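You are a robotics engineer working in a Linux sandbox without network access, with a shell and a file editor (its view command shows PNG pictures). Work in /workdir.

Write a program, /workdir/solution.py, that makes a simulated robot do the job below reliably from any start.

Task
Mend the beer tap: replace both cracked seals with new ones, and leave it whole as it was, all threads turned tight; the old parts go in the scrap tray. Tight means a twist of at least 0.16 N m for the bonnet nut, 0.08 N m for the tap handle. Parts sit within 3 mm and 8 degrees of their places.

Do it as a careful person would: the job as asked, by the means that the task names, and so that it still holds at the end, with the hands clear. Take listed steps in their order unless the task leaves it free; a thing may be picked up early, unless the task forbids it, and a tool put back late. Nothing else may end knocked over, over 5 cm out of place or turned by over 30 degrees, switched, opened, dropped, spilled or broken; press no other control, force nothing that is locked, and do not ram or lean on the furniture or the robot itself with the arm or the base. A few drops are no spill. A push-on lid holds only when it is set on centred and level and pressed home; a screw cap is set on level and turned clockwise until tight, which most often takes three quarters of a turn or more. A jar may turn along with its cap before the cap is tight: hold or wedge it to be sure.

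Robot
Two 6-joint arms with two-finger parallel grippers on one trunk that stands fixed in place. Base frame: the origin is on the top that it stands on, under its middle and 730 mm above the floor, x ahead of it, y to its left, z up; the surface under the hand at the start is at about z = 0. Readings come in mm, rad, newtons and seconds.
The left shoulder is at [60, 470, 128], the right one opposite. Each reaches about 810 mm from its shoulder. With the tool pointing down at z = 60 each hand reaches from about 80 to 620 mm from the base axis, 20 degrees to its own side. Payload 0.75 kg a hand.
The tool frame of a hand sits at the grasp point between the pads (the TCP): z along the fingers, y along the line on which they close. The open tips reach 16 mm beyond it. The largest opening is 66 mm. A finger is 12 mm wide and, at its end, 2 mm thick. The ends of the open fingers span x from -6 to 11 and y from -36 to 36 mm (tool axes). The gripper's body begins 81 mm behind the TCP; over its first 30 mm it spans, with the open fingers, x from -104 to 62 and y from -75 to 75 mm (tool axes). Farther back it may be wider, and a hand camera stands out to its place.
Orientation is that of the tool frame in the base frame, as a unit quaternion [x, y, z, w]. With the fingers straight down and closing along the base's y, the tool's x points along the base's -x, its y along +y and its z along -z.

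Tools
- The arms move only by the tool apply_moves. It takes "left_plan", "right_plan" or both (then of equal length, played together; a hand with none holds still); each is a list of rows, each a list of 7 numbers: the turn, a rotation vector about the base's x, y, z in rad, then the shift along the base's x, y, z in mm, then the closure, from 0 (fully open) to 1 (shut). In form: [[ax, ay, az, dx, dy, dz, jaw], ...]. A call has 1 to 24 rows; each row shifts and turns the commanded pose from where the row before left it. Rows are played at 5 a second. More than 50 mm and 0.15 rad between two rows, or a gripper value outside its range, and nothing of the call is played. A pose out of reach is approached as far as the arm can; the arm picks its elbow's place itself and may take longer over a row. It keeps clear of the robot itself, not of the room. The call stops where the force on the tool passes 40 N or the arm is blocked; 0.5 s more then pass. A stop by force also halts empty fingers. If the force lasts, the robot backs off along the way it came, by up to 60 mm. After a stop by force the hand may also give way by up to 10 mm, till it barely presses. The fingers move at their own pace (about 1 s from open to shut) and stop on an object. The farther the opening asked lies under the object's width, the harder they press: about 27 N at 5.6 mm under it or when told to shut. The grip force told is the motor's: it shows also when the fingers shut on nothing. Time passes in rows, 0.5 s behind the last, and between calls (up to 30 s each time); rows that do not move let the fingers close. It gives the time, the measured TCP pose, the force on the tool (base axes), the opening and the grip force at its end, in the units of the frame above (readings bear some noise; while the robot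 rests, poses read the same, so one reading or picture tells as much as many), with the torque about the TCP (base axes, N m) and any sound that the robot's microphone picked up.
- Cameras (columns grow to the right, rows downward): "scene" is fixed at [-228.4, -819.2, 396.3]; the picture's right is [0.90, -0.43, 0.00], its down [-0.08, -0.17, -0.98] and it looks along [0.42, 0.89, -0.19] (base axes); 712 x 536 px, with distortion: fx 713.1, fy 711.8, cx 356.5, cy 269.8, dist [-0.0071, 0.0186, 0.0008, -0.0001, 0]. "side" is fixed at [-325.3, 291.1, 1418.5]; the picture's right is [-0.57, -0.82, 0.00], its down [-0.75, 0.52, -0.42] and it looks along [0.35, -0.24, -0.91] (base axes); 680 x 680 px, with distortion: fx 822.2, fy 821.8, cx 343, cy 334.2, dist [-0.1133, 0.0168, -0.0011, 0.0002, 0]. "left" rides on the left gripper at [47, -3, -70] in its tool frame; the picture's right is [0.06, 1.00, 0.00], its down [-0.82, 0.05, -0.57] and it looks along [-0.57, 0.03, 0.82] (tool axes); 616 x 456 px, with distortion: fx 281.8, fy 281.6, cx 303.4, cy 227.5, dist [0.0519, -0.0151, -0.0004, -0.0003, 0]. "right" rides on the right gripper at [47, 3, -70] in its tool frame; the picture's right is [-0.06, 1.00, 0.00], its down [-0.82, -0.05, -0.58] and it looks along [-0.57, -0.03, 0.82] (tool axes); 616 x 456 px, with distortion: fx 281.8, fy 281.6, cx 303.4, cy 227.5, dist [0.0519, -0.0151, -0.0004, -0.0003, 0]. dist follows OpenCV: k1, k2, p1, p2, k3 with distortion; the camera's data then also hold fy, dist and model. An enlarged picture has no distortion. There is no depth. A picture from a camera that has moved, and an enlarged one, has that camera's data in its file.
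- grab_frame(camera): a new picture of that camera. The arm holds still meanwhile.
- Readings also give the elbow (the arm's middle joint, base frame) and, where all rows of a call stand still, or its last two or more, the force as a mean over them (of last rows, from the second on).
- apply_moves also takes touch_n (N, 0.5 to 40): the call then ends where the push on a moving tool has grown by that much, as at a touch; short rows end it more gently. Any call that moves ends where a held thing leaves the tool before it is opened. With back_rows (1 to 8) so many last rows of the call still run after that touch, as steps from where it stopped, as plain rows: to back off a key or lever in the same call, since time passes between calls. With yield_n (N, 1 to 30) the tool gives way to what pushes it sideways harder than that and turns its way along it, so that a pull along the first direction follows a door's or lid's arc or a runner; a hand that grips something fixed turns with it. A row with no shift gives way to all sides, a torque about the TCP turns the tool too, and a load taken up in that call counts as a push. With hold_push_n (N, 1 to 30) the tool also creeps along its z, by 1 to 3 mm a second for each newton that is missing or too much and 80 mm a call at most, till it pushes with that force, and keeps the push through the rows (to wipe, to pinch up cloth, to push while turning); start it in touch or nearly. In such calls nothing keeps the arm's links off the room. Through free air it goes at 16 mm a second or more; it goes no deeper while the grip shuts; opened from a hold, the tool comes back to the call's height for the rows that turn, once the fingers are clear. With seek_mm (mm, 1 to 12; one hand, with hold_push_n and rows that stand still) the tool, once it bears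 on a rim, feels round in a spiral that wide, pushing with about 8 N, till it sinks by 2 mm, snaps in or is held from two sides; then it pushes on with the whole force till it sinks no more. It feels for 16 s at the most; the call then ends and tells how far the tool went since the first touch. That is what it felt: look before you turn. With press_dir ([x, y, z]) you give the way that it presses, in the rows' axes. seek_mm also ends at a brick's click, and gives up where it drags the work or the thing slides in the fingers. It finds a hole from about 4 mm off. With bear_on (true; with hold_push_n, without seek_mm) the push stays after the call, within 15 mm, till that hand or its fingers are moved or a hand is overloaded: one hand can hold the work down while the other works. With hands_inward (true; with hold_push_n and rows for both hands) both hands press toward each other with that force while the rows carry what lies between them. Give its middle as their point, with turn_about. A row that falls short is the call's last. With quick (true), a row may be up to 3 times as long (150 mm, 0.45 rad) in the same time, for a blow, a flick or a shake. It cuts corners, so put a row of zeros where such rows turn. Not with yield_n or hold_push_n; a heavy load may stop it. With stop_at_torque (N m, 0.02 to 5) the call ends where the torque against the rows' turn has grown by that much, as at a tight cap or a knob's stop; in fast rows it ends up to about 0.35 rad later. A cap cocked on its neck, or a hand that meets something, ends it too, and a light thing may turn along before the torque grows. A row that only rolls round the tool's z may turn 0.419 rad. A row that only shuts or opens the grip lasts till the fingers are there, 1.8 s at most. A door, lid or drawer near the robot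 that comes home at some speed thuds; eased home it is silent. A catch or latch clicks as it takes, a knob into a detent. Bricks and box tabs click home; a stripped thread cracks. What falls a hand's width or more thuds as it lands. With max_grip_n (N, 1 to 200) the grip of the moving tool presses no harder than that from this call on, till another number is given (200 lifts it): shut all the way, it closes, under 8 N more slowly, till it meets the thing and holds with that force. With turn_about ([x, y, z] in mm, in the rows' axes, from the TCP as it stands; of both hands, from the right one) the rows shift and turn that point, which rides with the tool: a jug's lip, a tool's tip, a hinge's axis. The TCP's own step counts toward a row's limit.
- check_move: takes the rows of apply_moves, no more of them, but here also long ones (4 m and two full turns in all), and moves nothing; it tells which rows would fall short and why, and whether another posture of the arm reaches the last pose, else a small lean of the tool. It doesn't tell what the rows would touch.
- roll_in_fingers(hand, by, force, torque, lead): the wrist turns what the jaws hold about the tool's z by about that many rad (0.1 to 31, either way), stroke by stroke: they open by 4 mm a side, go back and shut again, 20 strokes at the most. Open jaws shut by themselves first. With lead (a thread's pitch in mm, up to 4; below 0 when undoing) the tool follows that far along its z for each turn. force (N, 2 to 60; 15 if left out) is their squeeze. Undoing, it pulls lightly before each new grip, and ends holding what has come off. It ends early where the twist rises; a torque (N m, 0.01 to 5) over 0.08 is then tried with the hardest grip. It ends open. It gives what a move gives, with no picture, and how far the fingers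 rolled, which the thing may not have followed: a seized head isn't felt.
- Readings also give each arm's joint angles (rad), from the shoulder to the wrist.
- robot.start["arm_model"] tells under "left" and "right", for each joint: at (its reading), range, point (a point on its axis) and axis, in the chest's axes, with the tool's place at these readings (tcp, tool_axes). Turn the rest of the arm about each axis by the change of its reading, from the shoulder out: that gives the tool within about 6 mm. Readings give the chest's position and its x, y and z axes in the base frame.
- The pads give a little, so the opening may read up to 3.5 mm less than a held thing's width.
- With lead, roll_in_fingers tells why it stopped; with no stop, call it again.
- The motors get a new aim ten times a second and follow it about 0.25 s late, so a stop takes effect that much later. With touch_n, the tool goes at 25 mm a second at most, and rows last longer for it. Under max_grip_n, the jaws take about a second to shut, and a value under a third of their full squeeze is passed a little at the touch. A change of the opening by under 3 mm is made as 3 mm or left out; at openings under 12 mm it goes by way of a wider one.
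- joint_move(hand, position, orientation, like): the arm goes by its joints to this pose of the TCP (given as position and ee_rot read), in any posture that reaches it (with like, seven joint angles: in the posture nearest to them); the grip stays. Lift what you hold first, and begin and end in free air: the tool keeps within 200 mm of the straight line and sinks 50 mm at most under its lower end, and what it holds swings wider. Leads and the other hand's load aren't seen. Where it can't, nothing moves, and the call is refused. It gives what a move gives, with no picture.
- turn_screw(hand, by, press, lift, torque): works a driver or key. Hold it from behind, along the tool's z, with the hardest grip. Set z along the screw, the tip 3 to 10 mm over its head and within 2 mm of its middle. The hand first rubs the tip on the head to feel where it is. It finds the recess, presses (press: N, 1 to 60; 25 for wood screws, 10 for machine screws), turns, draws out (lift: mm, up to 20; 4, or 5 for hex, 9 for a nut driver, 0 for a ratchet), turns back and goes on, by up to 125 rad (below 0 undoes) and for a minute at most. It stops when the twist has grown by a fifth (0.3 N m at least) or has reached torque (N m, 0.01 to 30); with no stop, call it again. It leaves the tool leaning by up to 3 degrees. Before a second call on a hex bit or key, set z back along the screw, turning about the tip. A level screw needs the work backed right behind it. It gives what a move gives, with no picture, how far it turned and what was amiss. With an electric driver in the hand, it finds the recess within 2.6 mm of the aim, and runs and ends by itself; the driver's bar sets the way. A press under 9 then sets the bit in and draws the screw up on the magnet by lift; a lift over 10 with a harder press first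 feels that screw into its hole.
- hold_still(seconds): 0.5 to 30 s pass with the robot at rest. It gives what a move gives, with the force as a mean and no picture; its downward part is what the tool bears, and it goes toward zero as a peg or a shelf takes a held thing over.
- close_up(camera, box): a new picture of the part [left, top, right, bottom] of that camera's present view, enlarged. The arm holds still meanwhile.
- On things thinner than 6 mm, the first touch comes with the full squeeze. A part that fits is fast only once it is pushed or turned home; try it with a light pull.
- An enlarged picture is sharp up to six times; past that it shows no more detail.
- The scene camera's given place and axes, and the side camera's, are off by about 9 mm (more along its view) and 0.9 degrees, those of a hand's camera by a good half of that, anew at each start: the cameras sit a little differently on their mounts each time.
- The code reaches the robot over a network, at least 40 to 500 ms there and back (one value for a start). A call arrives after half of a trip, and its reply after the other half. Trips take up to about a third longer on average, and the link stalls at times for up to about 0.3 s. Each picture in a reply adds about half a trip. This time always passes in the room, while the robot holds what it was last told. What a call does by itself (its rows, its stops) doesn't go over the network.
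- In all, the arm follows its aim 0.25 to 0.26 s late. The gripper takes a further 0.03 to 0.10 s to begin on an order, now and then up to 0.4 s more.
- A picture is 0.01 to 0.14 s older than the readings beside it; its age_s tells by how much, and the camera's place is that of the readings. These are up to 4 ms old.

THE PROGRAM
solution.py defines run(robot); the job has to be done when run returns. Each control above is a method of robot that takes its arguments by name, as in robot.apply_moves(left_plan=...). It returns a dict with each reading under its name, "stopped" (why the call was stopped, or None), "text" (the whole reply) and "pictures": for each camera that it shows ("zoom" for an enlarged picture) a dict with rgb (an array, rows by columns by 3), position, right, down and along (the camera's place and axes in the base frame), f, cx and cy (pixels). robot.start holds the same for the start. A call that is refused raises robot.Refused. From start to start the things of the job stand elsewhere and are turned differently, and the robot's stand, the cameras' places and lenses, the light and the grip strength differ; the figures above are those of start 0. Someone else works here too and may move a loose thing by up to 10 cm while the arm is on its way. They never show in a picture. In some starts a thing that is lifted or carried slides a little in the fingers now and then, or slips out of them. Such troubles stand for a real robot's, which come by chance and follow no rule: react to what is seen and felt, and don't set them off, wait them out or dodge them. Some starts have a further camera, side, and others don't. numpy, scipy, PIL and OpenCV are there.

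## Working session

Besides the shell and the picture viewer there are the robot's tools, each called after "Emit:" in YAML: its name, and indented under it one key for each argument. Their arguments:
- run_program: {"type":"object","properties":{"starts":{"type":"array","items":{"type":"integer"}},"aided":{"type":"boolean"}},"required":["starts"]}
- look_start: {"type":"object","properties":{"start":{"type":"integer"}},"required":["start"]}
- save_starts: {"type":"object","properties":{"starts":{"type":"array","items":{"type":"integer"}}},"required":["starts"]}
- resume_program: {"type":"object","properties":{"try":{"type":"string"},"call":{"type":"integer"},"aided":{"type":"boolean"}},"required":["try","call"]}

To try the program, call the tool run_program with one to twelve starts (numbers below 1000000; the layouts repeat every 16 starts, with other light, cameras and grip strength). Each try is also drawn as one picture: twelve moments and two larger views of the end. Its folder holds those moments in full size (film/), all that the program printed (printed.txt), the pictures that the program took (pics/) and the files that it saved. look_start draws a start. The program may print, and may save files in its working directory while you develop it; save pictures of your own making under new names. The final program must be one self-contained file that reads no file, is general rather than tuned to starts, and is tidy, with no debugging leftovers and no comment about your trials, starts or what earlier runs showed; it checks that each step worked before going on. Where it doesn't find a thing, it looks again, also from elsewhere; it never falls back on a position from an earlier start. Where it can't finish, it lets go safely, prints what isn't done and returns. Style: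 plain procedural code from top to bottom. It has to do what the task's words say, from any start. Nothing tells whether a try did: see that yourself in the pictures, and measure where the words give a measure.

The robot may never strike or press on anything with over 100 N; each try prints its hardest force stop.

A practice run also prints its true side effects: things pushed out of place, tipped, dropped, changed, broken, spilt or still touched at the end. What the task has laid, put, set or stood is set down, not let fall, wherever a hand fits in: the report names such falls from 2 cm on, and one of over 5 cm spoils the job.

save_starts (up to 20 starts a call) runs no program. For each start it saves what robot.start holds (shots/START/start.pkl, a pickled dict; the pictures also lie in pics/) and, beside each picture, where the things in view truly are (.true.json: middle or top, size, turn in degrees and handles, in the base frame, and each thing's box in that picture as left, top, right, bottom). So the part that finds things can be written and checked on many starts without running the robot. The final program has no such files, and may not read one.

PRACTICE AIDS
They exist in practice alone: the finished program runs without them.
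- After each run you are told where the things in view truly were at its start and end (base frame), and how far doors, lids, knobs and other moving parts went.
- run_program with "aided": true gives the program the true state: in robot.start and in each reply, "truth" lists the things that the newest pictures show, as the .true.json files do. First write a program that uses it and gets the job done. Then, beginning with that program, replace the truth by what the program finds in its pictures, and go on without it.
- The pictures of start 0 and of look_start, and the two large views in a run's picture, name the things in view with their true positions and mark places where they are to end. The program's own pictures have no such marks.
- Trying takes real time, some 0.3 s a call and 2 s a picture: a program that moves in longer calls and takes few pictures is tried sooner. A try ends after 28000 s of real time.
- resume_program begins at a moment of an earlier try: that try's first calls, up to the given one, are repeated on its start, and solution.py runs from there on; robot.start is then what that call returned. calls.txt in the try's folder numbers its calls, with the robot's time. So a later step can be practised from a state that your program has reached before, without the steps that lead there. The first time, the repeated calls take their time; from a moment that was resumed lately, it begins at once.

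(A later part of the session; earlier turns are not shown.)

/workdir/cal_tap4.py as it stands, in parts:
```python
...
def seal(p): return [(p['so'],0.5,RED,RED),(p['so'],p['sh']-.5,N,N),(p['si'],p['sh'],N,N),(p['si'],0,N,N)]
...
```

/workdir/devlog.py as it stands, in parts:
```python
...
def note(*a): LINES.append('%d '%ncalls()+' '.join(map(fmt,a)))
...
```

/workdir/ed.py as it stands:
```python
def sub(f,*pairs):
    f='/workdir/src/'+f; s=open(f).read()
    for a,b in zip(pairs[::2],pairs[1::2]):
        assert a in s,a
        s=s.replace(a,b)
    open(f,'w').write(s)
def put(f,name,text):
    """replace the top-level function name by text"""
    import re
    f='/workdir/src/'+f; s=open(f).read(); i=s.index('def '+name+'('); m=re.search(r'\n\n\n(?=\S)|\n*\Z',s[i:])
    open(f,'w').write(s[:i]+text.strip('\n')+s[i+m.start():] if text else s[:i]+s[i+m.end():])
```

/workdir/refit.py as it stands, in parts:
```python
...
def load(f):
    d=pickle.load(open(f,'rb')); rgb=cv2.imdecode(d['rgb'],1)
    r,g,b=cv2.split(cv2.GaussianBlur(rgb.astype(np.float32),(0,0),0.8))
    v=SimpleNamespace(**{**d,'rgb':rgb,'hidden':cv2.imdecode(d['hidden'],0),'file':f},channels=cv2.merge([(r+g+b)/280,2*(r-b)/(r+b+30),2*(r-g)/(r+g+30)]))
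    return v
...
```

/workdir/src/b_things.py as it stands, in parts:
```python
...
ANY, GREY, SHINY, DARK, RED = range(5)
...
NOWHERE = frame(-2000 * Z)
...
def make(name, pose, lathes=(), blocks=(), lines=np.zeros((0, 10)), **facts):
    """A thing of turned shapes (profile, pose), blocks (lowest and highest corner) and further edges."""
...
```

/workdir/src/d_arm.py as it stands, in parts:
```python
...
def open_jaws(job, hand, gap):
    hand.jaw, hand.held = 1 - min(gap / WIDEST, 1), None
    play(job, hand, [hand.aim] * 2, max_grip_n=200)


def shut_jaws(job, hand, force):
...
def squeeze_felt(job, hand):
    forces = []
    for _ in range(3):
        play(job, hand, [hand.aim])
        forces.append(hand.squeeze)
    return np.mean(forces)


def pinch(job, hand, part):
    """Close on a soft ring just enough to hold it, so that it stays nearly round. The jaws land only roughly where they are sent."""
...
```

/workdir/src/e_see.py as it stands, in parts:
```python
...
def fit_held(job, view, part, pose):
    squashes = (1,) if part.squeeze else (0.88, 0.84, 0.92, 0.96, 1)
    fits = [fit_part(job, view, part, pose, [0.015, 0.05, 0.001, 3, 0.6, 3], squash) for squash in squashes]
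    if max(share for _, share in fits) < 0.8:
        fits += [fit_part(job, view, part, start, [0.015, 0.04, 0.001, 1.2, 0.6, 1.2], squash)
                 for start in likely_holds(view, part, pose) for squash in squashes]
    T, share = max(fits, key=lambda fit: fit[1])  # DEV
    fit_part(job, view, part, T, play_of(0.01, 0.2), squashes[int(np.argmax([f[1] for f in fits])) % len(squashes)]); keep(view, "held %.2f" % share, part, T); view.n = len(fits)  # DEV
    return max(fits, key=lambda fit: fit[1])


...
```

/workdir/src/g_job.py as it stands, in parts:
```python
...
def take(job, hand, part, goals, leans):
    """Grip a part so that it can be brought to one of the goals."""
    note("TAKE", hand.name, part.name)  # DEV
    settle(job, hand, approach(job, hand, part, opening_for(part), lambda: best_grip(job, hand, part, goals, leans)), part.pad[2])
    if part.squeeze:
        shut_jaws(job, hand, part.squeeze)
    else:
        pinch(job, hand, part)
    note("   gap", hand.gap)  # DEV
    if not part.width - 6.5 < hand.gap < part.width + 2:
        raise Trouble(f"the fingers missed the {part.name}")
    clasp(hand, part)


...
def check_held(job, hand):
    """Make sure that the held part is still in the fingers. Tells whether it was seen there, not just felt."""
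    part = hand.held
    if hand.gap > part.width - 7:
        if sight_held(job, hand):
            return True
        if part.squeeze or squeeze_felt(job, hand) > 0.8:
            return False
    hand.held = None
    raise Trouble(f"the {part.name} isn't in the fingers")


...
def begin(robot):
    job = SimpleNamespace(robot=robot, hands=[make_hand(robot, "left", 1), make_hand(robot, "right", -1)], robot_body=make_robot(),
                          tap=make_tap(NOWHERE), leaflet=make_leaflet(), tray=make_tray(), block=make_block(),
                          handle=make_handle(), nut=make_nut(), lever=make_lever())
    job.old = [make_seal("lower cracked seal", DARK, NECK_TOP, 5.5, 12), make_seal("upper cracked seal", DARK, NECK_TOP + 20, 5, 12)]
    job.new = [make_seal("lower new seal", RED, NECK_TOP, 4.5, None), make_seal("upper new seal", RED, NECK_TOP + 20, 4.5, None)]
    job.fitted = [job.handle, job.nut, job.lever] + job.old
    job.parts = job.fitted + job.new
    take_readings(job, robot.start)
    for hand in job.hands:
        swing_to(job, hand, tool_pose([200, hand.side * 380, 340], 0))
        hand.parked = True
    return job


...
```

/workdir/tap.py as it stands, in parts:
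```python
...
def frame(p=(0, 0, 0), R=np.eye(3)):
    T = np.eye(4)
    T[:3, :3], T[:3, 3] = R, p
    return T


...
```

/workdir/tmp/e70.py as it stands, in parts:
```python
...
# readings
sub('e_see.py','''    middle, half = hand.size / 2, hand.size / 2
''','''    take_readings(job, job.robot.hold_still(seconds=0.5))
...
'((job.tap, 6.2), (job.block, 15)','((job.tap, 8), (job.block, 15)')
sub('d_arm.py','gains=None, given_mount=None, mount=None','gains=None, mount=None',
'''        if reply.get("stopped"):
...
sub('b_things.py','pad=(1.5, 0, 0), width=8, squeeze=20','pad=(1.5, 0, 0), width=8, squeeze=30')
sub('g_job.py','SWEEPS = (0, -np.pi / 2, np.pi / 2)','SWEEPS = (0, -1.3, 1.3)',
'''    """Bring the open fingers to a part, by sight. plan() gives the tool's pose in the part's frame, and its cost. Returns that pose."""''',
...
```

```bash
cd /workdir && cat src/a_geom.py src/b_things.py src/c_edges.py
```

```text
"""Mend the beer tap: strip it, scrap both cracked seals, fit the new ones and screw it together again.

Everything is located with the hand cameras by fitting edge models to their pictures. The tap is fixed,
so each sight of it also tells how far a hand truly is from where its motors read it.
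Lengths are in mm, angles in rad; poses are 4 x 4 matrices.
"""
from itertools import islice, product
from types import SimpleNamespace

import cv2
import numpy as np
from scipy.spatial.transform import Rotation
from devlog import note, keep, audit  # DEV


class Trouble(Exception):
    """A step could not be done."""


# ---------------------------------------------------------------- geometry
X, Y, Z = np.eye(3)


def rot(v):
    return Rotation.from_rotvec(v).as_matrix()


def rotvec(R):
    return Rotation.from_matrix(R).as_rotvec()


def frame(p=(0, 0, 0), R=np.eye(3)):
    T = np.eye(4)
    T[:3, :3], T[:3, 3] = R, p
    return T


def inv(T):
    return frame(-T[:3, :3].T @ T[:3, 3], T[:3, :3].T)


def carry(T, points):
    return np.asarray(points, float) @ T[:3, :3].T + T[:3, 3]


def norm(v):
    return np.linalg.norm(v, axis=-1)


def unit(v):
    v = np.asarray(v, float)
    return v / (norm(v)[..., None] + 1e-12)


def wrap(angle):
    return (angle + np.pi) % (2 * np.pi) - np.pi


def turn_between(a, b):
    """Rotation vector of the shortest turn that takes direction a to direction b."""
    axis = np.cross(a, b)
    return unit(axis) * np.arctan2(norm(axis), np.dot(a, b))


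def on_table(x, y, yaw=0.0, z=0.0):
    return frame([x, y, z], rot(yaw * Z))


def raised(T, height):
    return frame(height * Z) @ T


def tilt_of(T):
    return norm(turn_between(Z, T[:3, 2]))


def heading(T):
    return np.arctan2(T[1, 0], T[0, 0])


def tool_pose(point, yaw, lean=(0, 0, 0)):
    """The tool pointing down, turned by yaw about the vertical and then leant by a rotation vector."""
    return frame(point, rot(lean) @ rot(yaw * Z) @ np.diag([-1.0, 1, -1]))


# ---------------------------------------------------------------- the things and their edges
ANY, GREY, SHINY, DARK, RED = range(5)
NO = None
NECK_TOP = 88.5
NOWHERE = frame(-2000 * Z)


def line(a, b, out, kind, n):
    """Edge samples as rows: point, tangent, direction away from the thing, kind."""
    a, b = np.array(a, float), np.array(b, float)
    t = (np.arange(n)[:, None] + 0.5) / n
    return np.hstack([a + t * (b - a), np.tile([*unit(b - a), *out, kind], (n, 1))])


def circle(centre, radius, kind, n, sign=1):
    a = (np.arange(n) + 0.5) * 2 * np.pi / n
    radial = np.column_stack([np.cos(a), np.sin(a), 0 * a])
    return np.column_stack([centre + radius * radial, np.cross(Z, radial), sign * radial, np.full(n, kind)])


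def rectangle(x0, x1, y, z, kind, step):
    nx, ny = int((x1 - x0) / step) + 2, int(2 * y / step) + 2
    return np.vstack([line((x0, -y, z), (x1, -y, z), -Y, kind, nx), line((x0, y, z), (x1, y, z), Y, kind, nx),
                      line((x0, -y, z), (x0, y, z), -X, kind, ny), line((x1, -y, z), (x1, y, z), X, kind, ny)])


def carry_edges(T, edges):
    return np.hstack([carry(T, edges[:, :3]), edges[:, 3:6] @ T[:3, :3].T, edges[:, 6:9] @ T[:3, :3].T, edges[:, 9:]])


def lathe_edges(profile, eye):
    """Rims and outlines of a turned shape. Profile rows, outside up and inside down: radius, height, kind of rim, kind of outline."""
    rows = [np.zeros((0, 10))]
    top = max(range(len(profile)), key=lambda i: profile[i][1])
    for i, (r, z, rim, outline) in enumerate(profile):
        if rim is not None:
            rows.append(circle(z * Z, r, rim, int(16 + 2.5 * r), 1 if i <= top else -1))
        if outline is not None:
            r2, z2 = profile[i + 1][:2]
            spread = np.arccos(np.clip((r + (r2 - r) / (z2 - z) * (eye[2] - z)) / norm(eye[:2]), -1, 1))
            for a in np.arctan2(eye[1], eye[0]) + np.array([-spread, spread]) if spread else ():
                radial = np.array([np.cos(a), np.sin(a), 0])
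                rows.append(line(r * radial + z * Z, r2 * radial + z2 * Z, radial, outline, int(1 + abs(z2 - z) / 2)))
    return np.vstack(rows)


def in_lathe(profile, points):
    r, z = norm(points[..., :2]), points[..., 2]
    inside = np.zeros(r.shape, bool)
    for a, b in zip(profile, profile[1:] + profile[:1]):
        if a[1] != b[1]:
            inside ^= ((a[1] > z) != (b[1] > z)) & (r < a[0] + (z - a[1]) * (b[0] - a[0]) / (b[1] - a[1]))
    return inside


def box_distance(box, points):
    beyond = np.maximum(box[0] - points, points - box[1])
    return norm(np.maximum(beyond, 0)) + np.minimum(beyond.max(-1), 0)


def corners(box):
    return np.array([[x, y, z] for x in box[:, 0] for y in box[:, 1] for z in box[:, 2]])


class Thing(SimpleNamespace):
    """A record that equals only itself."""
    __eq__, __ne__ = object.__eq__, object.__ne__


def make(name, pose, lathes=(), blocks=(), lines=np.zeros((0, 10)), **facts):
    """A thing of turned shapes (profile, pose), blocks (lowest and highest corner) and further edges."""
    blocks = [np.array(block, float) for block in blocks]
    bounds = list(blocks)
    for profile, T in lathes:
        r, z = np.array([row[:2] for row in profile]).T
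        ends = carry(T, corners(np.array([[-r.max(), -r.max(), z.min()], [r.max(), r.max(), z.max()]])))
        bounds.append(np.array([ends.min(0), ends.max(0)]))
    return Thing(name=name, pose=pose, lathes=lathes, blocks=blocks, lines=lines, bounds=bounds, **facts)


def make_tap(pose):
    """Plate, bracket and body. Its frame: on the table under the neck, x toward the bracket."""
    body = [(0, -55, NO, NO), (19.75, -55, NO, NO), (19.75, -53, NO, ANY), (19.75, -37, NO, NO), (12.4, -37, NO, ANY), (12.4, -20, NO, NO),
            (14.9, -14, NO, ANY), (14.9, 25.8, NO, ANY), (8.9, 34, NO, NO), (0, 34, NO, NO)]
    neck = [(0, 55, NO, NO), (13.5, 55, NO, NO), (13.5, 70, NO, ANY), (13.5, NECK_TOP, ANY, NO), (7.2, NECK_TOP, NO, NO), (7.2, 92.5, NO, NO),
            (6.2, 92.5, ANY, NO), (6.2, 70, NO, NO), (0, 70, NO, NO)]
    screws = [circle(np.array([x, y, 7.7]), 3.8, ANY, 12) for x in (-22, 71.8) for y in (-46.9, 46.9)]
    return make("tap", pose, [(body, frame(54 * Z, rot(-np.pi / 2 * Y))), (neck, frame())],
                [[(-35, -59, 0), (85, 59, 5.5)], [(56.4, -28.6, 0), (62.6, 28.6, 82.8)], [(-66, -9, 15), (-38, 9, 64)]],
                np.vstack([rectangle(-35.5, 85.2, 59.8, 6.2, GREY, 4), rectangle(55.9, 63.1, 29.1, 83.3, ANY, 2.5), *screws]))


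def make_part(name, profile, **facts):
    """A turned part, its frame at the middle of the face it rests on. On the tap that face is seat mm above the table.

    It is gripped hold mm above that face, where it is width wide, by the point pad of the tool, with a force of squeeze;
    a soft part has none and is gripped by closing to just under its width. Loose, it may lie at any of its tilts.
    """
    return make(name, NOWHERE, [(profile, frame())], **facts)


def make_handle():
    dome = [(7.6 + 6.7 * np.cos(a), 62.6 + 6.7 * np.sin(a), NO, DARK) for a in np.radians([-5, 2, 8, 14, *range(18, 56, 2), 64, 74])]
    profile = [(0, 0, NO, NO), (10.45, 0, ANY, ANY), (10.45, 11.4, ANY, NO), (9.83, 11.41, NO, DARK), *dome, (7.6, 69.3, NO, NO), (0, 69.3, NO, NO)]
    return make_part("tap handle", profile, looks=DARK, tilts=(0, 1.5), seat=140.7, hold=57, pad=(0, 0, 0), width=27.5, squeeze=30,
                     thread=5.5, tight=0.08)


def make_nut():
    profile = [(18.88, 0, ANY, ANY), (18.88, 34.4, ANY, NO), (13.84, 39.4, ANY, NO), (5.62, 39.4, ANY, NO), (5.62, 0, NO, NO)]
    return make_part("bonnet nut", profile, looks=SHINY, tilts=(0, np.pi / 2, np.pi), seat=84.1, hold=27, pad=(0, 0, 0), width=37.8, squeeze=30,
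                     thread=4.6, tight=0.16)


def make_lever():
    profile = [(0, -27, NO, NO), (2.4, -27, NO, NO), (2.4, 0, NO, NO), (9.9, 0, SHINY, NO), (11.5, 2.7, SHINY, SHINY), (11.5, 7.3, SHINY, NO),
               (9.9, 10, ANY, NO), (7, 10, NO, NO), (7, 14, NO, NO), (4, 18.3, NO, ANY), (4, 48.8, NO, NO), (2.9, 50, ANY, NO), (0, 50, NO, NO)]
    return make_part("lever", profile, looks=SHINY, tilts=(1.35, 1.75), seat=NECK_TOP + 10, hold=40, pad=(1.5, 0, 0), width=8, squeeze=30)


def make_seal(name, kind, seat, hold, squeeze):
    bore = RED if kind == RED else NO
    profile = [(12.4, 0.6, kind, kind), (12.4, 9.4, kind, NO), (11.8, 10, NO, NO), (8.8, 10, NO, NO), (8.0, 9.4, bore, NO), (8.0, 0.6, bore, NO)]
    return make_part(name, profile, looks=kind, tilts=(0, 0.55, np.pi / 2), seat=seat, hold=hold, pad=(2.9, 0, 15), width=25, squeeze=squeeze)


def make_tray():
    walls = [[(-65, -50, 0), (-62, 50, 25)], [(62, -50, 0), (65, 50, 25)], [(-65, -50, 0), (65, -47, 25)], [(-65, 47, 0), (65, 50, 25)]]
    return make("scrap tray", NOWHERE, blocks=[[(-65, -50, 0), (65, 50, 0.5)]] + walls)


def make_block():
    return make("spares block", NOWHERE, blocks=[[(-60, -33, 0), (60, 33, 15)], [(-38, -8, 0), (38, 8, 28)]])


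def make_leaflet():
    """Its frame: at the middle of its lower edge, x into its face, z up along the face."""
    return make("leaflet", NOWHERE, blocks=[[(0, -212, 0), (120, 212, 330)]])


def make_robot():
    """The camera mast and the feet of the arms."""
    return make("robot", frame(), blocks=[[(-45, -45, 0), (45, 45, 50)], [(-36, -36, 0), (36, 36, 110)], [(-150, -25, 0), (15, 25, 500)],
                                          [(-140, 370, 0), (160, 570, 130)], [(-140, -570, 0), (160, -370, 130)]])


def make_gripper(pose):
    return make("gripper", pose, blocks=[[(-31, -56, -80), (31, 56, 16)], [(-112, -78, -260), (72, 78, -70)]])


def finger_edges(gap):
    """The edges of both fingers that a hand's own camera sees, in the tool frame."""
    edges = []
    for side in (-1, 1):
        near, far, outer, heel, far_heel = (np.array([[7.4, -0.07, 16.05], [-1.96, -0.04, 15.8], [7.86, 1.66, 16], [13.8, 14.9, -14],
                                                      [-12.82, 2.96, -14]]) + Y * gap / 2) * [1, side, 1]
        edges += [line(near + 0.1 * (far - near), far + 0.1 * (near - far), Z, DARK, 16), line(outer + 0.04 * (heel - outer), heel, X, DARK, 30),
                  line(far + 0.04 * (far_heel - far), far_heel, -side * Y, DARK, 30)]
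    return np.vstack(edges)


def finger_points(gap, side):
    """Points on one finger's surface, from its tip to near its root, in the tool frame."""
    sections = np.array([[16, -2, 8, 0, 2], [-14, -13.5, 14, 0, 15], [-45, -31, 29, 0, 23], [-62, -28, 26, 0, 23]])
    points = []
    for z in (16, 10, 3, -5, -14, -24, -34, -45, -62):
        x0, x1, y0, y1 = (np.interp(-z, -sections[:, 0], column) for column in sections.T[1:])
        points += [(x, side * (gap / 2 + y), z) for x in (x0, (x0 + x1) / 2, x1) for y in (y0, y1)]
    return np.array(points)


def gripper_points(gap):
    """Points on the fingers, the rail, both cameras and the wrist, in the tool frame."""
    def lattice(xs, ys, zs):
        return np.array([(x, y, z) for x in xs for y in ys for z in zs], float)
    return np.vstack([finger_points(gap, 1), finger_points(gap, -1),
                      lattice((-33, 0, 33), (-78, -52, -26, 26, 52, 78), (-80, -112)), lattice((45, 72), (-12, 12), (-70, -96)),
                      lattice((-55, -84, -112), (-22, 0, 22), (-105, -150)), lattice((-40, 40), (-40, 40), (-150, -200))])


# ---------------------------------------------------------------- fitting edges to a picture
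def pixels(view, points):
    cam = carry(inv(view.pose), points)
    return view.f * cam[..., :2] / np.maximum(cam[..., 2:], 1.0) + view.centre


def in_view(view, uv, margin=4):
    h, w = view.hidden.shape
    u, v = uv[..., 0], uv[..., 1]
    return (u > margin) & (u < w - margin) & (v > margin) & (v < h - margin) & (
        view.hidden[np.clip(v, 0, h - 1).astype(int), np.clip(u, 0, w - 1).astype(int)] == 0)


def sample(image, uv):
    return cv2.remap(image, uv.astype(np.float32), None, cv2.INTER_LINEAR, borderMode=cv2.BORDER_REPLICATE)


def response(change, kind):
    """How much a change of the channels, going outward, looks like an edge of each kind."""
    return np.choose(kind.astype(int), [norm(change), change[..., 1], norm(change), change[..., 0], -change[..., 2]])


def place_edges(view, edges):
    """Pixels and outward normals of edge samples."""
    uv = pixels(view, edges[:, :3])
    normal = unit(pixels(view, edges[:, :3] + 0.2 * edges[:, 3:6]) - uv)[:, ::-1] * [1, -1]
    outward = pixels(view, edges[:, :3] + 0.2 * edges[:, 6:9]) - uv
    return uv, normal * np.where(np.sum(normal * outward, 1) < 0, -1, 1)[:, None]


def is_inside(thing, points):
    points = carry(inv(thing.pose), points)
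    return np.any([in_lathe(profile, carry(inv(T), points)) for profile, T in thing.lathes]
                  + [np.all((points > block[0]) & (points < block[1]), -1) for block in thing.blocks], 0)


def seen_edges(view, thing, others=()):
    """The edge samples of a thing, in its frame, that neither it nor one of the others hides. Shiny, dark and red edges count only as outlines."""
    eye = view.pose[:3, 3]
    edges = np.vstack([thing.lines] + [carry_edges(T, lathe_edges(profile, carry(inv(thing.pose @ T), eye))) for profile, T in thing.lathes])
    points = carry(thing.pose, edges[:, :3] + 0.3 * edges[:, 6:9])[:, None]
    steps = np.r_[1:20, 20:220:3][:, None] * unit(eye - points)
    faint = (edges[:, 9] >= SHINY) & is_inside(thing, points - steps[:, :30]).any(1)
    return edges[~faint & ~np.any([is_inside(solid, points + steps) for solid in [thing, *others]], (0, 2))]


def search_edges(view, uv, normal, kind, reach):
    """Offset along its normal to the likeliest edge near each sample, and that edge's strength."""
    s = np.arange(-np.ceil(2 * reach) - 2, np.ceil(2 * reach) + 3)
    profile = np.mean([sample(view.channels, (uv + side * normal[:, ::-1] * [1, -1])[:, None] + s[:, None] * normal[:, None])
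                       for side in (-1.5, 0, 1.5)], 0)
    e = response(profile[:, 2:] - profile[:, :-2], kind[:, None])
    left, mid, right, s = e[:, :-2], e[:, 1:-1], e[:, 2:], s[2:-2]
    merit = np.where((mid > left) & (mid >= right), np.sqrt(np.clip(mid, 0, 0.5)), 0) * np.exp(-0.5 * (s / reach) ** 2)
    rows, best = np.arange(len(uv)), merit.argmax(1)
    left, mid, right = left[rows, best], mid[rows, best], right[rows, best]
    offset = s[best] + np.clip(0.5 * (left - right) / np.minimum(left - 2 * mid + right, -1e-6), -0.5, 0.5)
    return offset, np.where(merit.max(1) > 0, mid, 0)


def edge_scores(view, uv, normal, kind, width):
    """How well each set of edge samples (first axis) lies on edges of the picture, from 0 to 1."""
    soft = cv2.GaussianBlur(view.channels, (0, 0), 0.6 * width)
    change = sample(soft, uv + width * normal) - sample(soft, uv - width * normal)
    return np.mean(np.clip(response(change, kind) / 0.25, -0.3, 1) * in_view(view, uv, 0), -1)


def slide_edges(view, T, edges, reach):
    """Shift the pose T across the view, by up to reach mm, to where its edges match best."""
    edges = carry_edges(T, edges)
    scale = view.f / carry(inv(view.pose), edges[:, :3])[:, 2].mean()
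    uv, normal = place_edges(view, edges)
    step = max(1.5, reach * scale / 20)
    steps = np.arange(-(reach * scale // step), reach * scale // step + 1) * step
    grid = np.stack(np.meshgrid(steps, steps), -1).reshape(-1, 2)
    score = edge_scores(view, uv + grid[:, None], normal, edges[:, 9], step) * (1 - 0.1 * (norm(grid) / (reach * scale)) ** 2)
    return frame(view.pose[:3, :2] @ grid[score.argmax()] / scale) @ T


def fit_edges(view, T, edges, prior, spread, pivot, reaches=(12, 8, 5, 3, 2, 1.5)):
    """Refine the pose T till the edges lie on the picture's. Returns it, the share of the edges that were found, and their number.

    spread is how far the pose may lie from prior: turns about pivot (rad), then shifts (mm), in the thing's axes.
    """
    pivot, weight = np.asarray(pivot, float), 1 / np.asarray(spread, float) ** 2
    for reach in reaches:
        uv, normal = place_edges(view, carry_edges(T, edges))
        seen = in_view(view, uv)
        if seen.sum() < 15:
            return prior, 0.0, 0
        points, normal = edges[seen, :3], normal[seen]
        offset, strength = search_edges(view, uv[seen], normal, edges[seen, 9], reach)
        target = uv[seen] + offset[:, None] * normal
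        trust = np.clip((strength - 0.03) / 0.12, 0, 1)
        for _ in range(4):
            C = inv(view.pose) @ T
            cam = carry(C, points)
            error = np.sum((target - pixels(view, carry(T, points))) * normal, 1)
            pull = view.f / cam[:, 2:] * np.column_stack([normal, -np.sum(normal * cam[:, :2], 1) / cam[:, 2]]) @ C[:3, :3]
            J = np.hstack([np.cross(points - pivot, pull), pull])
            w = trust / (1 + (error / (0.4 * reach + 0.2)) ** 2) ** 2 / (0.5 * reach + 1.5) ** 2
            D = inv(prior) @ T
            off = np.r_[rotvec(D[:3, :3]), carry(D, pivot) - pivot]
            step = np.linalg.solve(J.T @ (w[:, None] * J) + np.diag(weight), J.T @ (w * error) - weight * off)
            T = T @ frame(pivot + step[3:] - rot(step[:3]) @ pivot, rot(step[:3]))
    found = (np.abs(error) < 1.5) & (strength > 0.06)
    view.debug = getattr(view, "debug", []) + [(pixels(view, carry(T, points)), found)]  # DEV
    return T, found.mean(), int(found.sum())
```

```bash
cd /workdir && cat nt.sh lg.py; for r in runs/05[1-7]_start*; do echo "## $r"; awk '/TAKE right lower cracked/{f=1} f&&/ gap /{print prev; print; g=1} f&&g&&/in hand|TROUBLE|STOP/{print; f=0; g=0} /settled/{prev=$0}' $r/notes.txt | cut -c1-90; done 2>/dev/null | head -120
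```

```text
#!/bin/bash
# nt.sh RUN a b
awk -v a=${2:-0} -v b=${3:-9999} '$1+0>=a && $1+0<=b && $1 ~ /^[0-9]+$/' runs/$1/notes.txt | grep -v "${4:-travel}" | tr -s ' ' | cut -c1-230
import sys,pickle,numpy as np,re
d=sys.argv[1]; a,b=int(sys.argv[2]),int(sys.argv[3]); pat=sys.argv[4:] 
L=pickle.load(open(f'runs/{d}/log.pkl','rb')); base=int(open(f'runs/{d}/notes.txt').read().split()[0])
if ' == 0 ' in open(f'runs/{d}/notes.txt').readline(): base=0
for i,(n,k,r) in enumerate(L):
    c=base+i
    if not a<=c<=b: continue
    h='left' if 'left_plan' in k or k.get('camera')=='left' or k.get('hand')=='left' else 'right'
    s=f'{c} {n[:5]} {h[0]}'
    if n=='apply_moves':
        P=np.array(k[h+'_plan']); s+=' %d d%s j%.2f'%(len(P),P[:,3:6].sum(0).round(1),P[-1,6])+''.join(f' {x}={v}' for x,v in k.items() if 'plan' not in x)
    if h+'_position' in r: s+=f" p{r[h+'_position']} F{r[h+'_wrist_force']} M{r[h+'_moment'][2]} g{r[h+'_finger_gap']}/{r[h+'_finger_force']} q{r[h+'_joint angles'][6]:.2f} {r['stopped'] or ''} {r.get('sound') or ''}"
    if n=='close_up' and pat: s+=' '+str([(t['name'],t.get('centre'),t.get('yaw'),t.get('tilt')) for t in r.get('truth',[]) if any(p in t['name'] for p in pat)])
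    print(s.replace(', ',','))
## runs/051_start0
217    settled 2 [0.1 0.3 1.0] lag [-0.7 2.7 0.7] elbow 1.81 [-0.2 0.1 -0.0]
219    gap 24.20
221    in hand 0.95 1 [4.9 -0.0 18.7] [0.1 23.5 -0.0]
## runs/051_start1
221    settled 5 [0.1 0.3 0.3] lag [-0.5 1.8 5.3] elbow 1.15 [0.2 0.2 -0.1]
223    gap 24.00
225    in hand 0.88 1 [2.9 0.2 18.5] [-0.0 0.6 0.0]
## runs/051_start10
## runs/051_start3
244    settled 0 [-0.4 0.3 0.6] lag [-0.8 1.6 -2.9] elbow 1.07 [0.2 -0.1 -0.1]
246    gap 20.30
247 STOP right stopped in row 5 (right hand): the held thing left the tool; the commanded 
267    settled 1 [0.3 0.3 1.3] lag [-1.4 -0.3 -11.9] elbow 1.09 [-0.0 -0.2 0.2]
269    gap 24.60
271    in hand 0.83 1 [2.6 0.0 17.3] [-0.0 1.0 0.0]
## runs/051_start6
218    settled 1 [0.3 -0.1 -0.4] lag [-0.5 1.1 -1.8] elbow 1.17 [0.0 -0.3 -0.0]
220    gap 24.10
222    in hand 0.81 1 [2.2 0.0 18.9] [-0.0 0.7 0.0]
## runs/051_start9
243    settled 3 [0.3 -0.0 0.6] lag [-0.3 0.2 0.2] elbow 1.35 [0.2 -0.1 -0.1]
245    gap 24.50
247    in hand 0.87 1 [1.1 0.1 20.9] [-0.1 0.3 0.0]
## runs/052_start3
## runs/053_start3
## runs/054_start1
214    settled 1 [0.2 -0.2 -0.5] lag [-0.2 1.1 -0.9] elbow 1.15 [0.1 0.1 -0.1]
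216    gap 19.80
217 STOP right stopped in row 5 (right hand): the held thing left the tool; the commanded 
236    settled 0 [0.1 -0.3 -0.4] lag [-0.4 -0.2 -11.0] elbow 1.14 [0.1 -0.2 -0.2]
238    gap 24.00
240    in hand 0.76 1 [1.6 0.2 17.4] [0.0 -0.1 0.0]
## runs/054_start10
216    settled 1 [-0.2 -0.2 -0.5] lag [-0.4 0.6 -0.7] elbow 0.75 [0.2 -0.1 0.2]
218    gap 24.20
220    in hand 0.71 5 [0.3 0.2 17.7] [-0.0 -34.3 0.0]
## runs/054_start2
212    settled 0 [-0.5 -0.1 0.8] lag [0.7 0.6 -0.1] elbow 1.35 [0.3 0.1 -0.0]
214    gap 24.20
216    in hand 0.83 1 [3.6 0.2 18.4] [-0.0 0.5 0.0]
## runs/054_start3
242    settled 0 [-0.2 0.3 -0.9] lag [-0.5 0.7 -2.0] elbow 1.09 [-0.0 0.1 0.0]
244    gap 24.20
246    in hand 0.83 1 [3.7 0.0 19.6] [-0.0 1.0 0.0]
## runs/054_start4
217    settled 1 [0.5 0.3 0.3] lag [1.1 -0.3 0.1] elbow 1.31 [0.1 0.1 0.0]
219    gap 22.40
220 STOP right stopped in row 3 (right hand): the held thing left the tool; the commanded 
241    settled 1 [-0.3 0.1 0.2] lag [-1.2 -0.9 -8.1] elbow 1.32 [-0.0 -0.3 -0.2]
243    gap 19.40
245    in hand 0.51 5 [1.2 0.9 22.6] [-0.1 -2.7 0.0]
## runs/054_start5
234    settled 3 [-0.2 -0.3 1.0] lag [-0.6 1.3 -10.5] elbow 1.00 [-0.0 0.0 0.2]
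236    gap 24.10
238    in hand 0.90 1 [2.6 0.1 19.6] [-0.0 0.6 0.0]
## runs/054_start8
207    settled 1 [0.1 0.2 -0.2] lag [0.9 1.0 -1.7] elbow 1.14 [0.1 0.1 0.0]
209    gap 20.20
211    in hand 0.88 1 [3.7 0.4 22.8] [-0.1 1.4 0.0]
## runs/054_start9
209    settled 0 [-0.2 0.1 0.2] lag [-0.0 1.7 -1.2] elbow 1.37 [0.3 0.1 0.1]
211    gap 24.10
213    in hand 0.81 1 [2.0 -0.0 18.9] [0.0 1.8 -0.0]
## runs/055_start3
## runs/056_start3
## runs/057_start1
255    settled 0 [-0.0 0.3 -0.3] lag [0.1 -1.4 -2.3] elbow 1.15 [0.3 -0.0 0.1]
257    gap 23.80
260    in hand 0.85 1 [3.1 0.2 18.6] [-0.0 0.6 0.0]
## runs/057_start11
261    settled 3 [-0.1 -0.1 1.5] lag [0.5 0.4 9.4] elbow 0.79 [0.2 -0.1 0.0]
263    gap 24.30
266    in hand 0.95 1 [2.5 0.1 19.4] [0.0 0.6 -0.0]
## runs/057_start13
263    settled 0 [0.2 0.0 1.2] lag [-0.5 0.2 12.1] elbow 0.78 [0.3 -0.1 0.1]
265    gap 20.10
266 STOP right stopped in row 4 (right hand): the held thing left the tool; the commanded 
296    settled 2 [0.4 0.2 -0.1] lag [-2.7 0.7 -14.0] elbow 0.75 [0.0 0.3 -0.0]
298    gap 23.50
301    in hand 0.80 7 [1.5 0.1 19.9] [-0.0 -12.8 0.0]
## runs/057_start2
254    settled 0 [-0.4 0.1 -0.7] lag [-1.0 2.0 -0.3] elbow 1.29 [0.2 -0.2 0.1]
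256    gap 20.20
257 STOP right stopped in row 5 (right hand): the held thing left the tool; the commanded 
284    settled 1 [0.2 0.2 -0.6] lag [-0.8 0.1 -7.7] elbow 1.21 [-0.1 -0.1 -0.1]
286    gap 24.20
289    in hand 0.82 1 [0.9 0.1 21.3] [0.0 -8.1 0.0]
## runs/057_start3
292    settled 0 [-0.0 0.6 -0.7] lag [-0.4 0.9 -1.4] elbow 1.10 [-0.0 0.1 -0.3]
294    gap 19.90
295 STOP right stopped in row 5 (right hand): the held thing left the tool; the commanded 
321    settled 0 [-0.6 0.0 -0.7] lag [-1.8 -0.4 -12.6] elbow 1.07 [-0.2 -0.0 0.1]
323    gap 19.90
324 STOP right stopped in row 4 (right hand): the held thing left the tool; the commanded 
350    settled 1 [0.2 -0.3 -0.4] lag [-1.1 -0.3 -13.0] elbow 1.08 [0.0 -0.2 -0.2]
352    gap 19.50
353 STOP right stopped in row 5 (right hand): the held thing left the tool; the commanded 
378    settled 0 [-0.5 0.2 0.5] lag [-1.2 -0.1 -12.9] elbow 1.09 [0.1 0.0 -0.1]
380    gap 22.60
383    in hand 0.82 1 [2.3 -0.0 18.2] [0.0 0.7 -0.0]
## runs/057_start7
294    settled 0 [-0.4 0.2 -1.1] lag [-0.5 0.9 -0.7] elbow 1.13 [-0.1 0.3 0.0]
296    gap 19.80
297 STOP right stopped in row 4 (right hand): the held thing left the tool; the commanded 
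326    settled 2 [-0.3 -0.3 0.3] lag [-1.6 -1.3 -10.6] elbow 1.15 [0.1 0.1 -0.0]
328    gap 19.90
329 STOP right stopped in row 5 (right hand): the held thing left the tool; the commanded 
376    settled 5 [0.4 0.6 0.5] lag [-0.9 0.2 -5.8] elbow 1.16 [0.1 -0.0 -0.1]
378    gap 24.30
381    in hand 0.86 1 [2.8 0.1 19.0] [-0.1 0.5 0.0]
```

```bash
cd /workdir && python lg.py 057_start1 254 275 cracked | cut -c1-200; echo; python lg.py 057_start3 291 297 cracked | cut -c1-220; echo; python lg.py 054_start8 206 214 cracked | cut -c1-220;  echo; python lg.py 058_start3 283 366 | grep -v "d\[0.0,0.0,2.0\]" | grep "j1.00" | cut -c1-200
```

```text
254 close r [('cracked seal',[126.0,-1.0,93.0],-97.0,0)]
255 apply r 8 d[ -0.4  -0.2 -11.1] j0.38 p[123.2,4.5,111.0] F[0.6,2.0,4.7] M-0.01 g41.4/0.0 q1.43  
256 apply r 2 d[0. 0. 0.] j1.00 max_grip_n=12 p[123.0,4.4,108.4] F[-0.5,-8.1,0.5] M-0.04 g23.8/13.5 q1.43  
257 apply r 2 d[0. 0. 0.] j1.00 max_grip_n=12 p[123.0,4.4,108.4] F[0.3,-6.4,0.0] M0.0 g23.8/13.2 q1.43  
258 apply r 6 d[-0.2 -0.2 45.6] j1.00 p[122.9,3.9,141.5] F[0.3,0.7,-6.5] M0.02 g23.8/13.0 q1.44  
259 hold_ r p[122.9,4.1,142.0] F[-0.2,1.3,-5.8] M-0.04 g23.8/13.2 q1.44  
260 close r [('cracked seal',[125.0,-1.0,127.0],-100.0,2)]
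261 apply r 12 d[  76.7 -262.1  -88.5] j1.00 p[199.5,-256.5,71.2] F[0.8,0.0,4.8] M0.08 g23.8/14.0 q1.46  
262 apply r 9 d[0. 0. 0.] j1.00 p[199.5,-256.8,70.7] F[0.6,0.8,4.7] M-0.07 g23.8/13.6 q1.46  
263 hold_ r p[199.4,-256.6,70.5] F[0.6,-0.1,4.9] M-0.08 g23.8/14.0 q1.46  
264 close r [('cracked seal',[199.0,-261.0,56.0],-128.0,1)]
265 apply r 8 d[ -0.1  -0.3 -36.2] j1.00 p[198.9,-257.0,34.3] F[0.4,0.6,4.2] M-0.06 g23.8/13.5 q1.48  
266 apply r 2 d[ 0.3 -0.3 -2.6] j1.00 p[198.9,-257.1,31.9] F[1.2,1.4,5.8] M-0.07 g23.8/13.6 q1.48  
267 apply r 2 d[ 0.   0.  -1.5] j1.00 p[199.1,-256.9,30.4] F[0.7,1.8,5.5] M-0.05 g23.8/13.1 q1.48  
268 apply r 2 d[ 0.   0.  -1.5] j1.00 p[198.8,-257.2,28.0] F[-0.2,1.1,5.0] M-0.08 g23.8/13.3 q1.48  
269 apply r 2 d[ 0.   0.  -1.5] j1.00 p[198.7,-257.5,27.4] F[0.1,0.2,5.5] M-0.06 g23.8/13.5 q1.48  
270 apply r 2 d[0. 0. 0.] j0.44 max_grip_n=200 p[198.6,-257.7,27.4] F[-2.4,-1.8,-1.2] M0.02 g36.8/0.0 q1.48  
271 apply r 4 d[-0.9 -0.1 36.7] j0.44 p[196.2,-261.7,57.5] F[0.1,0.9,-8.5] M0.06 g36.8/0.0 q1.48  
272 hold_ r p[196.4,-261.4,57.8] F[-0.2,0.0,-7.8] M0.11 g36.8/0.1 q1.48  
273 close r [('cracked seal',[199.0,-262.0,9.0],-129.0,0),('cracked seal',[174.0,-221.0,9.0],-105.0,0)]
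274 apply r 2 d[0. 0. 0.] j0.24 max_grip_n=200 p[196.3,-260.9,58.3] F[1.7,2.7,-3.9] M0.05 g49.8/0.0 q1.48  
275 apply r 18 d[ 14.6 360.1  -1.1] j0.24 p[211.5,101.4,59.0] F[-0.1,2.9,4.7] M0.02 g49.8/0.0 q2.81  

291 close r [('cracked seal',[175.0,-1.0,93.0],-101.0,0)]
292 apply r 8 d[ -0.8   0.3 -11.8] j0.38 p[173.6,11.0,108.8] F[0.4,2.5,5.4] M-0.01 g41.0/0.1 q1.37  
293 apply r 2 d[0. 0. 0.] j1.00 max_grip_n=12 p[173.7,12.4,107.8] F[-2.2,-9.7,-0.3] M-0.01 g19.9/9.4 q1.37  
294 apply r 2 d[0. 0. 0.] j1.00 max_grip_n=12 p[173.7,12.4,107.8] F[-1.5,-8.2,0.5] M0.04 g19.9/10.4 q1.37  
295 apply r 6 d[ 0.1  1.1 47.4] j1.00 p[172.4,11.7,134.0] F[1.5,7.7,2.1] M0.0 g0.0/5.6 q1.37 stopped in row 5 (right hand): the held thing left the tool; the commanded pose is now the measured one 
296 apply r 2 d[0. 0. 0.] j0.44 max_grip_n=200 p[172.8,11.5,133.9] F[0.6,-1.2,-0.6] M0.02 g37.1/0.1 q1.37  
297 apply r 5 d[-0.   0.7 56.9] j0.44 p[173.6,12.6,187.4] F[-1.6,-13.9,-6.5] M-0.01 g37.1/0.0 q1.36  

206 apply r 8 d[ -0.1   0.1 -11.4] j0.38 p[134.9,-7.1,111.3] F[0.6,2.0,5.0] M0.04 g41.4/0.1 q1.32  
207 apply r 9 d[-0.2  0.4 -0.9] j0.38 p[134.4,-6.4,109.8] F[0.9,2.4,3.6] M-0.04 g41.4/0.1 q1.33  
208 apply r 2 d[0. 0. 0.] j1.00 max_grip_n=12 p[134.6,-5.5,109.1] F[1.3,8.0,7.8] M0.03 g20.2/9.4 q1.33  
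209 apply r 2 d[0. 0. 0.] j1.00 max_grip_n=12 p[134.7,-5.5,109.0] F[1.1,7.5,7.1] M0.01 g20.2/9.6 q1.33  
210 apply r 6 d[ 0.2  0.8 47.3] j1.00 p[134.5,-6.1,141.4] F[0.7,1.7,-4.8] M0.01 g23.5/13.6 q1.32  
211 close r [('cracked seal',[124.0,-1.0,123.0],-102.0,1)]
212 apply r 13 d[ 149.9 -236.   -85.2] j1.00 p[282.6,-240.0,74.9] F[1.0,0.8,5.5] M-0.1 g23.5/13.7 q0.09  
213 apply r 9 d[0. 0. 0.] j1.00 p[282.9,-240.5,74.2] F[1.8,0.5,5.2] M-0.06 g23.5/14.5 q0.07  
214 close r [('cracked seal',[278.0,-238.0,56.0],-65.0,4),('cracked seal',[280.0,-191.0,9.0],-101.0,0)]

292 apply r 2 d[0. 0. 0.] j1.00 max_grip_n=12 p[173.5,12.1,106.7] F[-2.2,-9.7,0.2] M0.07 g19.9/9.5 q1.37  
293 apply r 2 d[0. 0. 0.] j1.00 max_grip_n=12 p[173.6,11.6,106.5] F[1.2,6.3,6.5] M0.04 g22.6/15.2 q1.37  
294 apply r 1 d[0. 0. 0.] j1.00 p[173.6,11.7,106.1] F[1.2,6.0,6.0] M0.03 g23.4/14.1 q1.37  
295 apply r 1 d[0. 0. 0.] j1.00 p[173.6,11.6,106.2] F[2.1,5.9,5.9] M0.0 g23.4/14.2 q1.37  
296 apply r 1 d[0. 0. 0.] j1.00 p[173.6,11.6,106.2] F[2.3,6.0,6.0] M-0.01 g23.4/13.7 q1.37  
297 apply r 2 d[0. 0. 2.] j1.00 p[173.6,11.6,106.2] F[-0.9,2.6,1.0] M0.0 g23.4/14.0 q1.37  
298 apply r 2 d[0. 0. 2.] j1.00 p[173.6,11.6,106.2] F[0.6,-1.1,-1.8] M0.05 g23.4/14.1 q1.37  
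299 apply r 2 d[0. 0. 2.] j1.00 p[173.6,11.6,106.2] F[-0.6,-3.9,-3.9] M-0.01 g23.4/13.9 q1.37  
300 apply r 2 d[0. 0. 2.] j1.00 p[173.5,11.6,107.1] F[-0.9,-9.7,-8.6] M0.05 g23.8/14.1 q1.38  
301 apply r 2 d[0. 0. 2.] j1.00 p[173.7,11.3,108.5] F[-1.1,-9.8,-8.4] M0.07 g23.8/14.4 q1.38  
302 apply r 2 d[0. 0. 2.] j1.00 p[173.7,11.3,108.9] F[-0.9,-5.4,-10.2] M0.0 g23.8/14.5 q1.38  
310 apply r 2 d[0. 0. 0.] j1.00 max_grip_n=12 p[172.9,12.5,107.6] F[2.1,4.4,0.0] M-0.04 g19.9/10.1 q1.38  
311 apply r 2 d[0. 0. 0.] j1.00 max_grip_n=12 p[172.9,12.5,107.7] F[0.2,1.0,-0.6] M0.03 g19.9/9.9 q1.38  
312 apply r 1 d[0. 0. 0.] j1.00 p[172.8,12.3,107.6] F[2.3,11.7,4.6] M0.02 g23.4/15.1 q1.38  
313 apply r 1 d[0. 0. 0.] j1.00 p[172.8,12.3,107.6] F[2.2,12.6,4.6] M-0.06 g23.4/14.3 q1.38  
314 apply r 1 d[0. 0. 0.] j1.00 p[172.8,12.2,107.6] F[2.2,11.1,3.8] M-0.05 g23.4/14.1 q1.38  
315 apply r 2 d[0. 0. 2.] j1.00 p[172.7,12.2,107.6] F[1.3,5.6,-0.7] M0.06 g23.4/14.1 q1.38  
316 apply r 2 d[0. 0. 2.] j1.00 p[172.4,11.7,107.5] F[1.2,7.5,-1.8] M0.03 g23.4/14.0 q1.38  
317 apply r 2 d[0. 0. 2.] j1.00 p[172.5,11.6,107.6] F[1.5,4.5,-4.4] M0.03 g23.4/14.3 q1.38  
318 apply r 2 d[0. 0. 2.] j1.00 p[172.6,11.5,108.0] F[0.0,0.2,-8.1] M-0.01 g23.4/14.3 q1.38  
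319 apply r 2 d[0. 0. 2.] j1.00 p[172.9,11.5,110.1] F[-0.2,-1.6,-10.6] M0.03 g23.4/14.4 q1.38  
320 apply r 2 d[0. 0. 2.] j1.00 p[172.2,9.0,111.3] F[-0.5,-3.0,-5.0] M-0.04 g23.4/14.2 q1.38  
327 apply r 2 d[0. 0. 0.] j1.00 max_grip_n=12 p[173.8,12.5,106.9] F[2.1,7.0,6.5] M-0.05 g19.5/10.3 q1.38  
328 apply r 2 d[0. 0. 0.] j1.00 max_grip_n=12 p[173.8,12.5,106.9] F[1.8,7.6,6.9] M-0.07 g19.5/10.0 q1.38  
329 apply r 1 d[0. 0. 0.] j1.00 p[173.9,12.4,106.9] F[0.5,6.2,6.4] M-0.03 g22.2/13.5 q1.37  
330 apply r 1 d[0. 0. 0.] j1.00 p[173.9,12.4,106.9] F[2.3,7.1,5.9] M-0.05 g22.6/14.0 q1.37  
331 apply r 1 d[0. 0. 0.] j1.00 p[173.9,12.3,106.9] F[1.4,5.4,6.5] M-0.03 g22.6/14.6 q1.37  
332 apply r 2 d[0. 0. 2.] j1.00 p[173.9,12.3,106.9] F[1.2,3.5,2.6] M0.0 g22.6/14.0 q1.37  
333 apply r 2 d[0. 0. 2.] j1.00 p[173.9,11.8,106.8] F[-0.8,0.6,0.6] M0.03 g22.6/13.9 q1.37  
334 apply r 2 d[0. 0. 2.] j1.00 p[173.9,11.7,106.8] F[-1.0,-6.3,-5.0] M0.04 g22.6/15.0 q1.37  
335 apply r 2 d[0. 0. 2.] j1.00 p[174.0,11.6,107.9] F[-1.2,-10.2,-7.4] M0.02 g22.6/14.3 q1.37  
336 apply r 2 d[0. 0. 2.] j1.00 p[174.1,11.7,109.8] F[-0.6,-10.2,-7.4] M0.02 g22.6/14.8 q1.37  
339 apply r 2 d[0. 0. 0.] j1.00 max_grip_n=12 p[173.8,12.2,103.9] F[-1.2,-4.3,0.2] M-0.05 g19.5/9.8 q1.38  
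340 apply r 2 d[0. 0. 0.] j1.00 max_grip_n=12 p[173.8,12.2,103.9] F[-0.1,-7.7,-0.2] M0.03 g19.5/9.9 q1.37  
341 apply r 1 d[0. 0. 0.] j1.00 p[173.8,12.2,103.9] F[0.0,-3.5,-0.1] M-0.03 g19.5/8.8 q1.37  
342 apply r 1 d[0. 0. 0.] j1.00 p[173.9,12.2,103.8] F[0.1,-6.7,-0.1] M0.0 g19.5/9.5 q1.37  
343 apply r 1 d[0. 0. 0.] j1.00 p[173.9,12.2,103.8] F[0.1,-1.7,0.1] M-0.05 g19.5/9.7 q1.37  
344 apply r 2 d[0. 0. 2.] j1.00 p[173.9,12.2,103.9] F[-1.4,-5.1,-2.0] M-0.03 g19.5/9.6 q1.37  
345 apply r 2 d[0. 0. 2.] j1.00 p[173.9,12.2,104.0] F[0.0,-6.1,-6.9] M-0.04 g19.5/10.2 q1.37  
346 apply r 2 d[0. 0. 2.] j1.00 p[173.8,12.3,104.3] F[-0.7,-5.3,-7.2] M-0.02 g19.5/9.8 q1.38  
347 apply r 2 d[0. 0. 2.] j1.00 p[173.8,12.4,104.7] F[-0.2,-3.7,-10.6] M-0.04 g19.5/10.1 q1.37  
348 apply r 2 d[0. 0. 2.] j1.00 p[173.8,12.4,105.2] F[-0.8,-4.1,-10.2] M-0.02 g19.5/10.0 q1.37  
349 apply r 2 d[0. 0. 2.] j1.00 p[173.9,12.3,106.1] F[-0.7,-7.7,-12.4] M0.02 g19.5/10.3 q1.37  
350 apply r 2 d[0. 0. 2.] j1.00 p[173.6,12.2,107.3] F[-0.7,-6.7,-13.4] M-0.01 g19.9/10.5 q1.37  
358 apply r 2 d[0. 0. 0.] j1.00 max_grip_n=3 p[173.6,12.4,107.2] F[0.1,2.1,0.1] M0.01 g19.9/3.3 q1.38  
359 apply r 2 d[0. 0. 0.] j1.00 max_grip_n=3 p[173.6,12.4,107.3] F[0.6,2.0,0.8] M-0.01 g19.9/3.3 q1.38  
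360 apply r 1 d[0. 0. 0.] j1.00 p[173.6,12.4,107.3] F[0.8,2.0,0.2] M-0.01 g19.9/3.7 q1.38  
361 apply r 1 d[0. 0. 0.] j1.00 p[173.6,12.4,107.4] F[1.6,3.0,0.7] M0.01 g19.9/3.4 q1.38  
362 apply r 1 d[0. 0. 0.] j1.00 p[173.6,12.4,107.4] F[1.0,1.8,-0.2] M-0.01 g19.9/3.4 q1.38  
363 apply r 2 d[0. 0. 2.] j1.00 p[173.6,12.4,107.6] F[0.5,-0.4,-2.6] M0.02 g19.9/3.9 q1.38  
364 apply r 2 d[0. 0. 2.] j1.00 p[173.5,12.1,108.1] F[-0.1,-2.7,-1.3] M0.02 g20.3/3.9 q1.38  
365 apply r 2 d[0. 0. 2.] j1.00 p[173.4,11.7,108.7] F[0.2,-3.1,-3.9] M0.01 g20.7/4.9 q1.38  
366 apply r 2 d[0. 0. 2.] j1.00 p[173.3,11.1,110.7] F[2.1,7.4,-1.4] M0.0 g23.0/5.8 q1.38  
```

```bash
cd /workdir && cat ed.py && cat > tmp/e71.py <<'EOF'
from ed import *
put('d_arm.py','pinch','''def pinch(job, hand, seal):
    """Close on a seal only as far as it takes to hold it, so that it keeps its shape. The jaws land only roughly where they are sent."""
    gap = seal.width - (3.6 if seal.soft else 2.8)
    for _ in range(6):
        open_jaws(job, hand, seal.width + 8)
        open_jaws(job, hand, gap)
        force = squeeze_felt(job, hand)
        note("   pinch", gap, hand.gap, force)  # DEV
        if 0.65 < force / seal.squeeze < 1.5:
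            break
        gap += 0.5 * np.sign(force - seal.squeeze)
''')
sub('b_things.py','''by the point pad of the tool, with a force of squeeze;
    a soft part has none and is gripped by closing to just under its width. Loose, it may lie at any of its tilts.
    """
    return make(name, NOWHERE, [(profile, frame())], **facts)''','''by the point pad of the tool, with a force of squeeze.
    Loose, it may lie at any of its tilts.
    """
    return make(name, NOWHERE, [(profile, frame())], soft=facts["looks"] == RED, **facts)''')
sub('e_see.py','squashes = (1,) if part.squeeze else (0.88, 0.84, 0.92, 0.96, 1)','squashes = (0.88, 0.84, 0.92, 0.96, 1) if part.soft else (1,)')
sub('g_job.py','''    if part.squeeze:
        shut_jaws(job, hand, part.squeeze)
    else:
        pinch(job, hand, part)''','''    if part in job.old + job.new:
        pinch(job, hand, part)
    else:
        shut_jaws(job, hand, part.squeeze)''','if part.squeeze or squeeze_felt(job, hand) > 0.8:','if squeeze_felt(job, hand) > 0.8:',
'NECK_TOP, 5.5, 12)','NECK_TOP, 5.5, 11)','NECK_TOP + 20, 5, 12)','NECK_TOP + 20, 5, 11)','NECK_TOP, 4.5, None)','NECK_TOP, 4.5, 2.15)','NECK_TOP + 20, 4.5, None)','NECK_TOP + 20, 4.5, 2.15)')
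EOF
PYTHONPATH=. python tmp/e71.py && ./go.sh 6 7 057_start3 && for s in 7 2 13; do python -c "
import pickle,tap;print('call',pickle.load(open('runs/057_start$s/job6.pkl','rb'))[1])"; done
```

```text
def sub(f,*pairs):
    f='/workdir/src/'+f; s=open(f).read()
    for a,b in zip(pairs[::2],pairs[1::2]):
        assert a in s,a
        s=s.replace(a,b)
    open(f,'w').write(s)
def put(f,name,text):
    """replace the top-level function name by text"""
    import re
    f='/workdir/src/'+f; s=open(f).read(); i=s.index('def '+name+'('); m=re.search(r'\n\n\n(?=\S)|\n*\Z',s[i:])
    open(f,'w').write(s[:i]+text.strip('\n')+s[i+m.start():] if text else s[:i]+s[i+m.end():])
call 275
call 260
call 237
call 244
```

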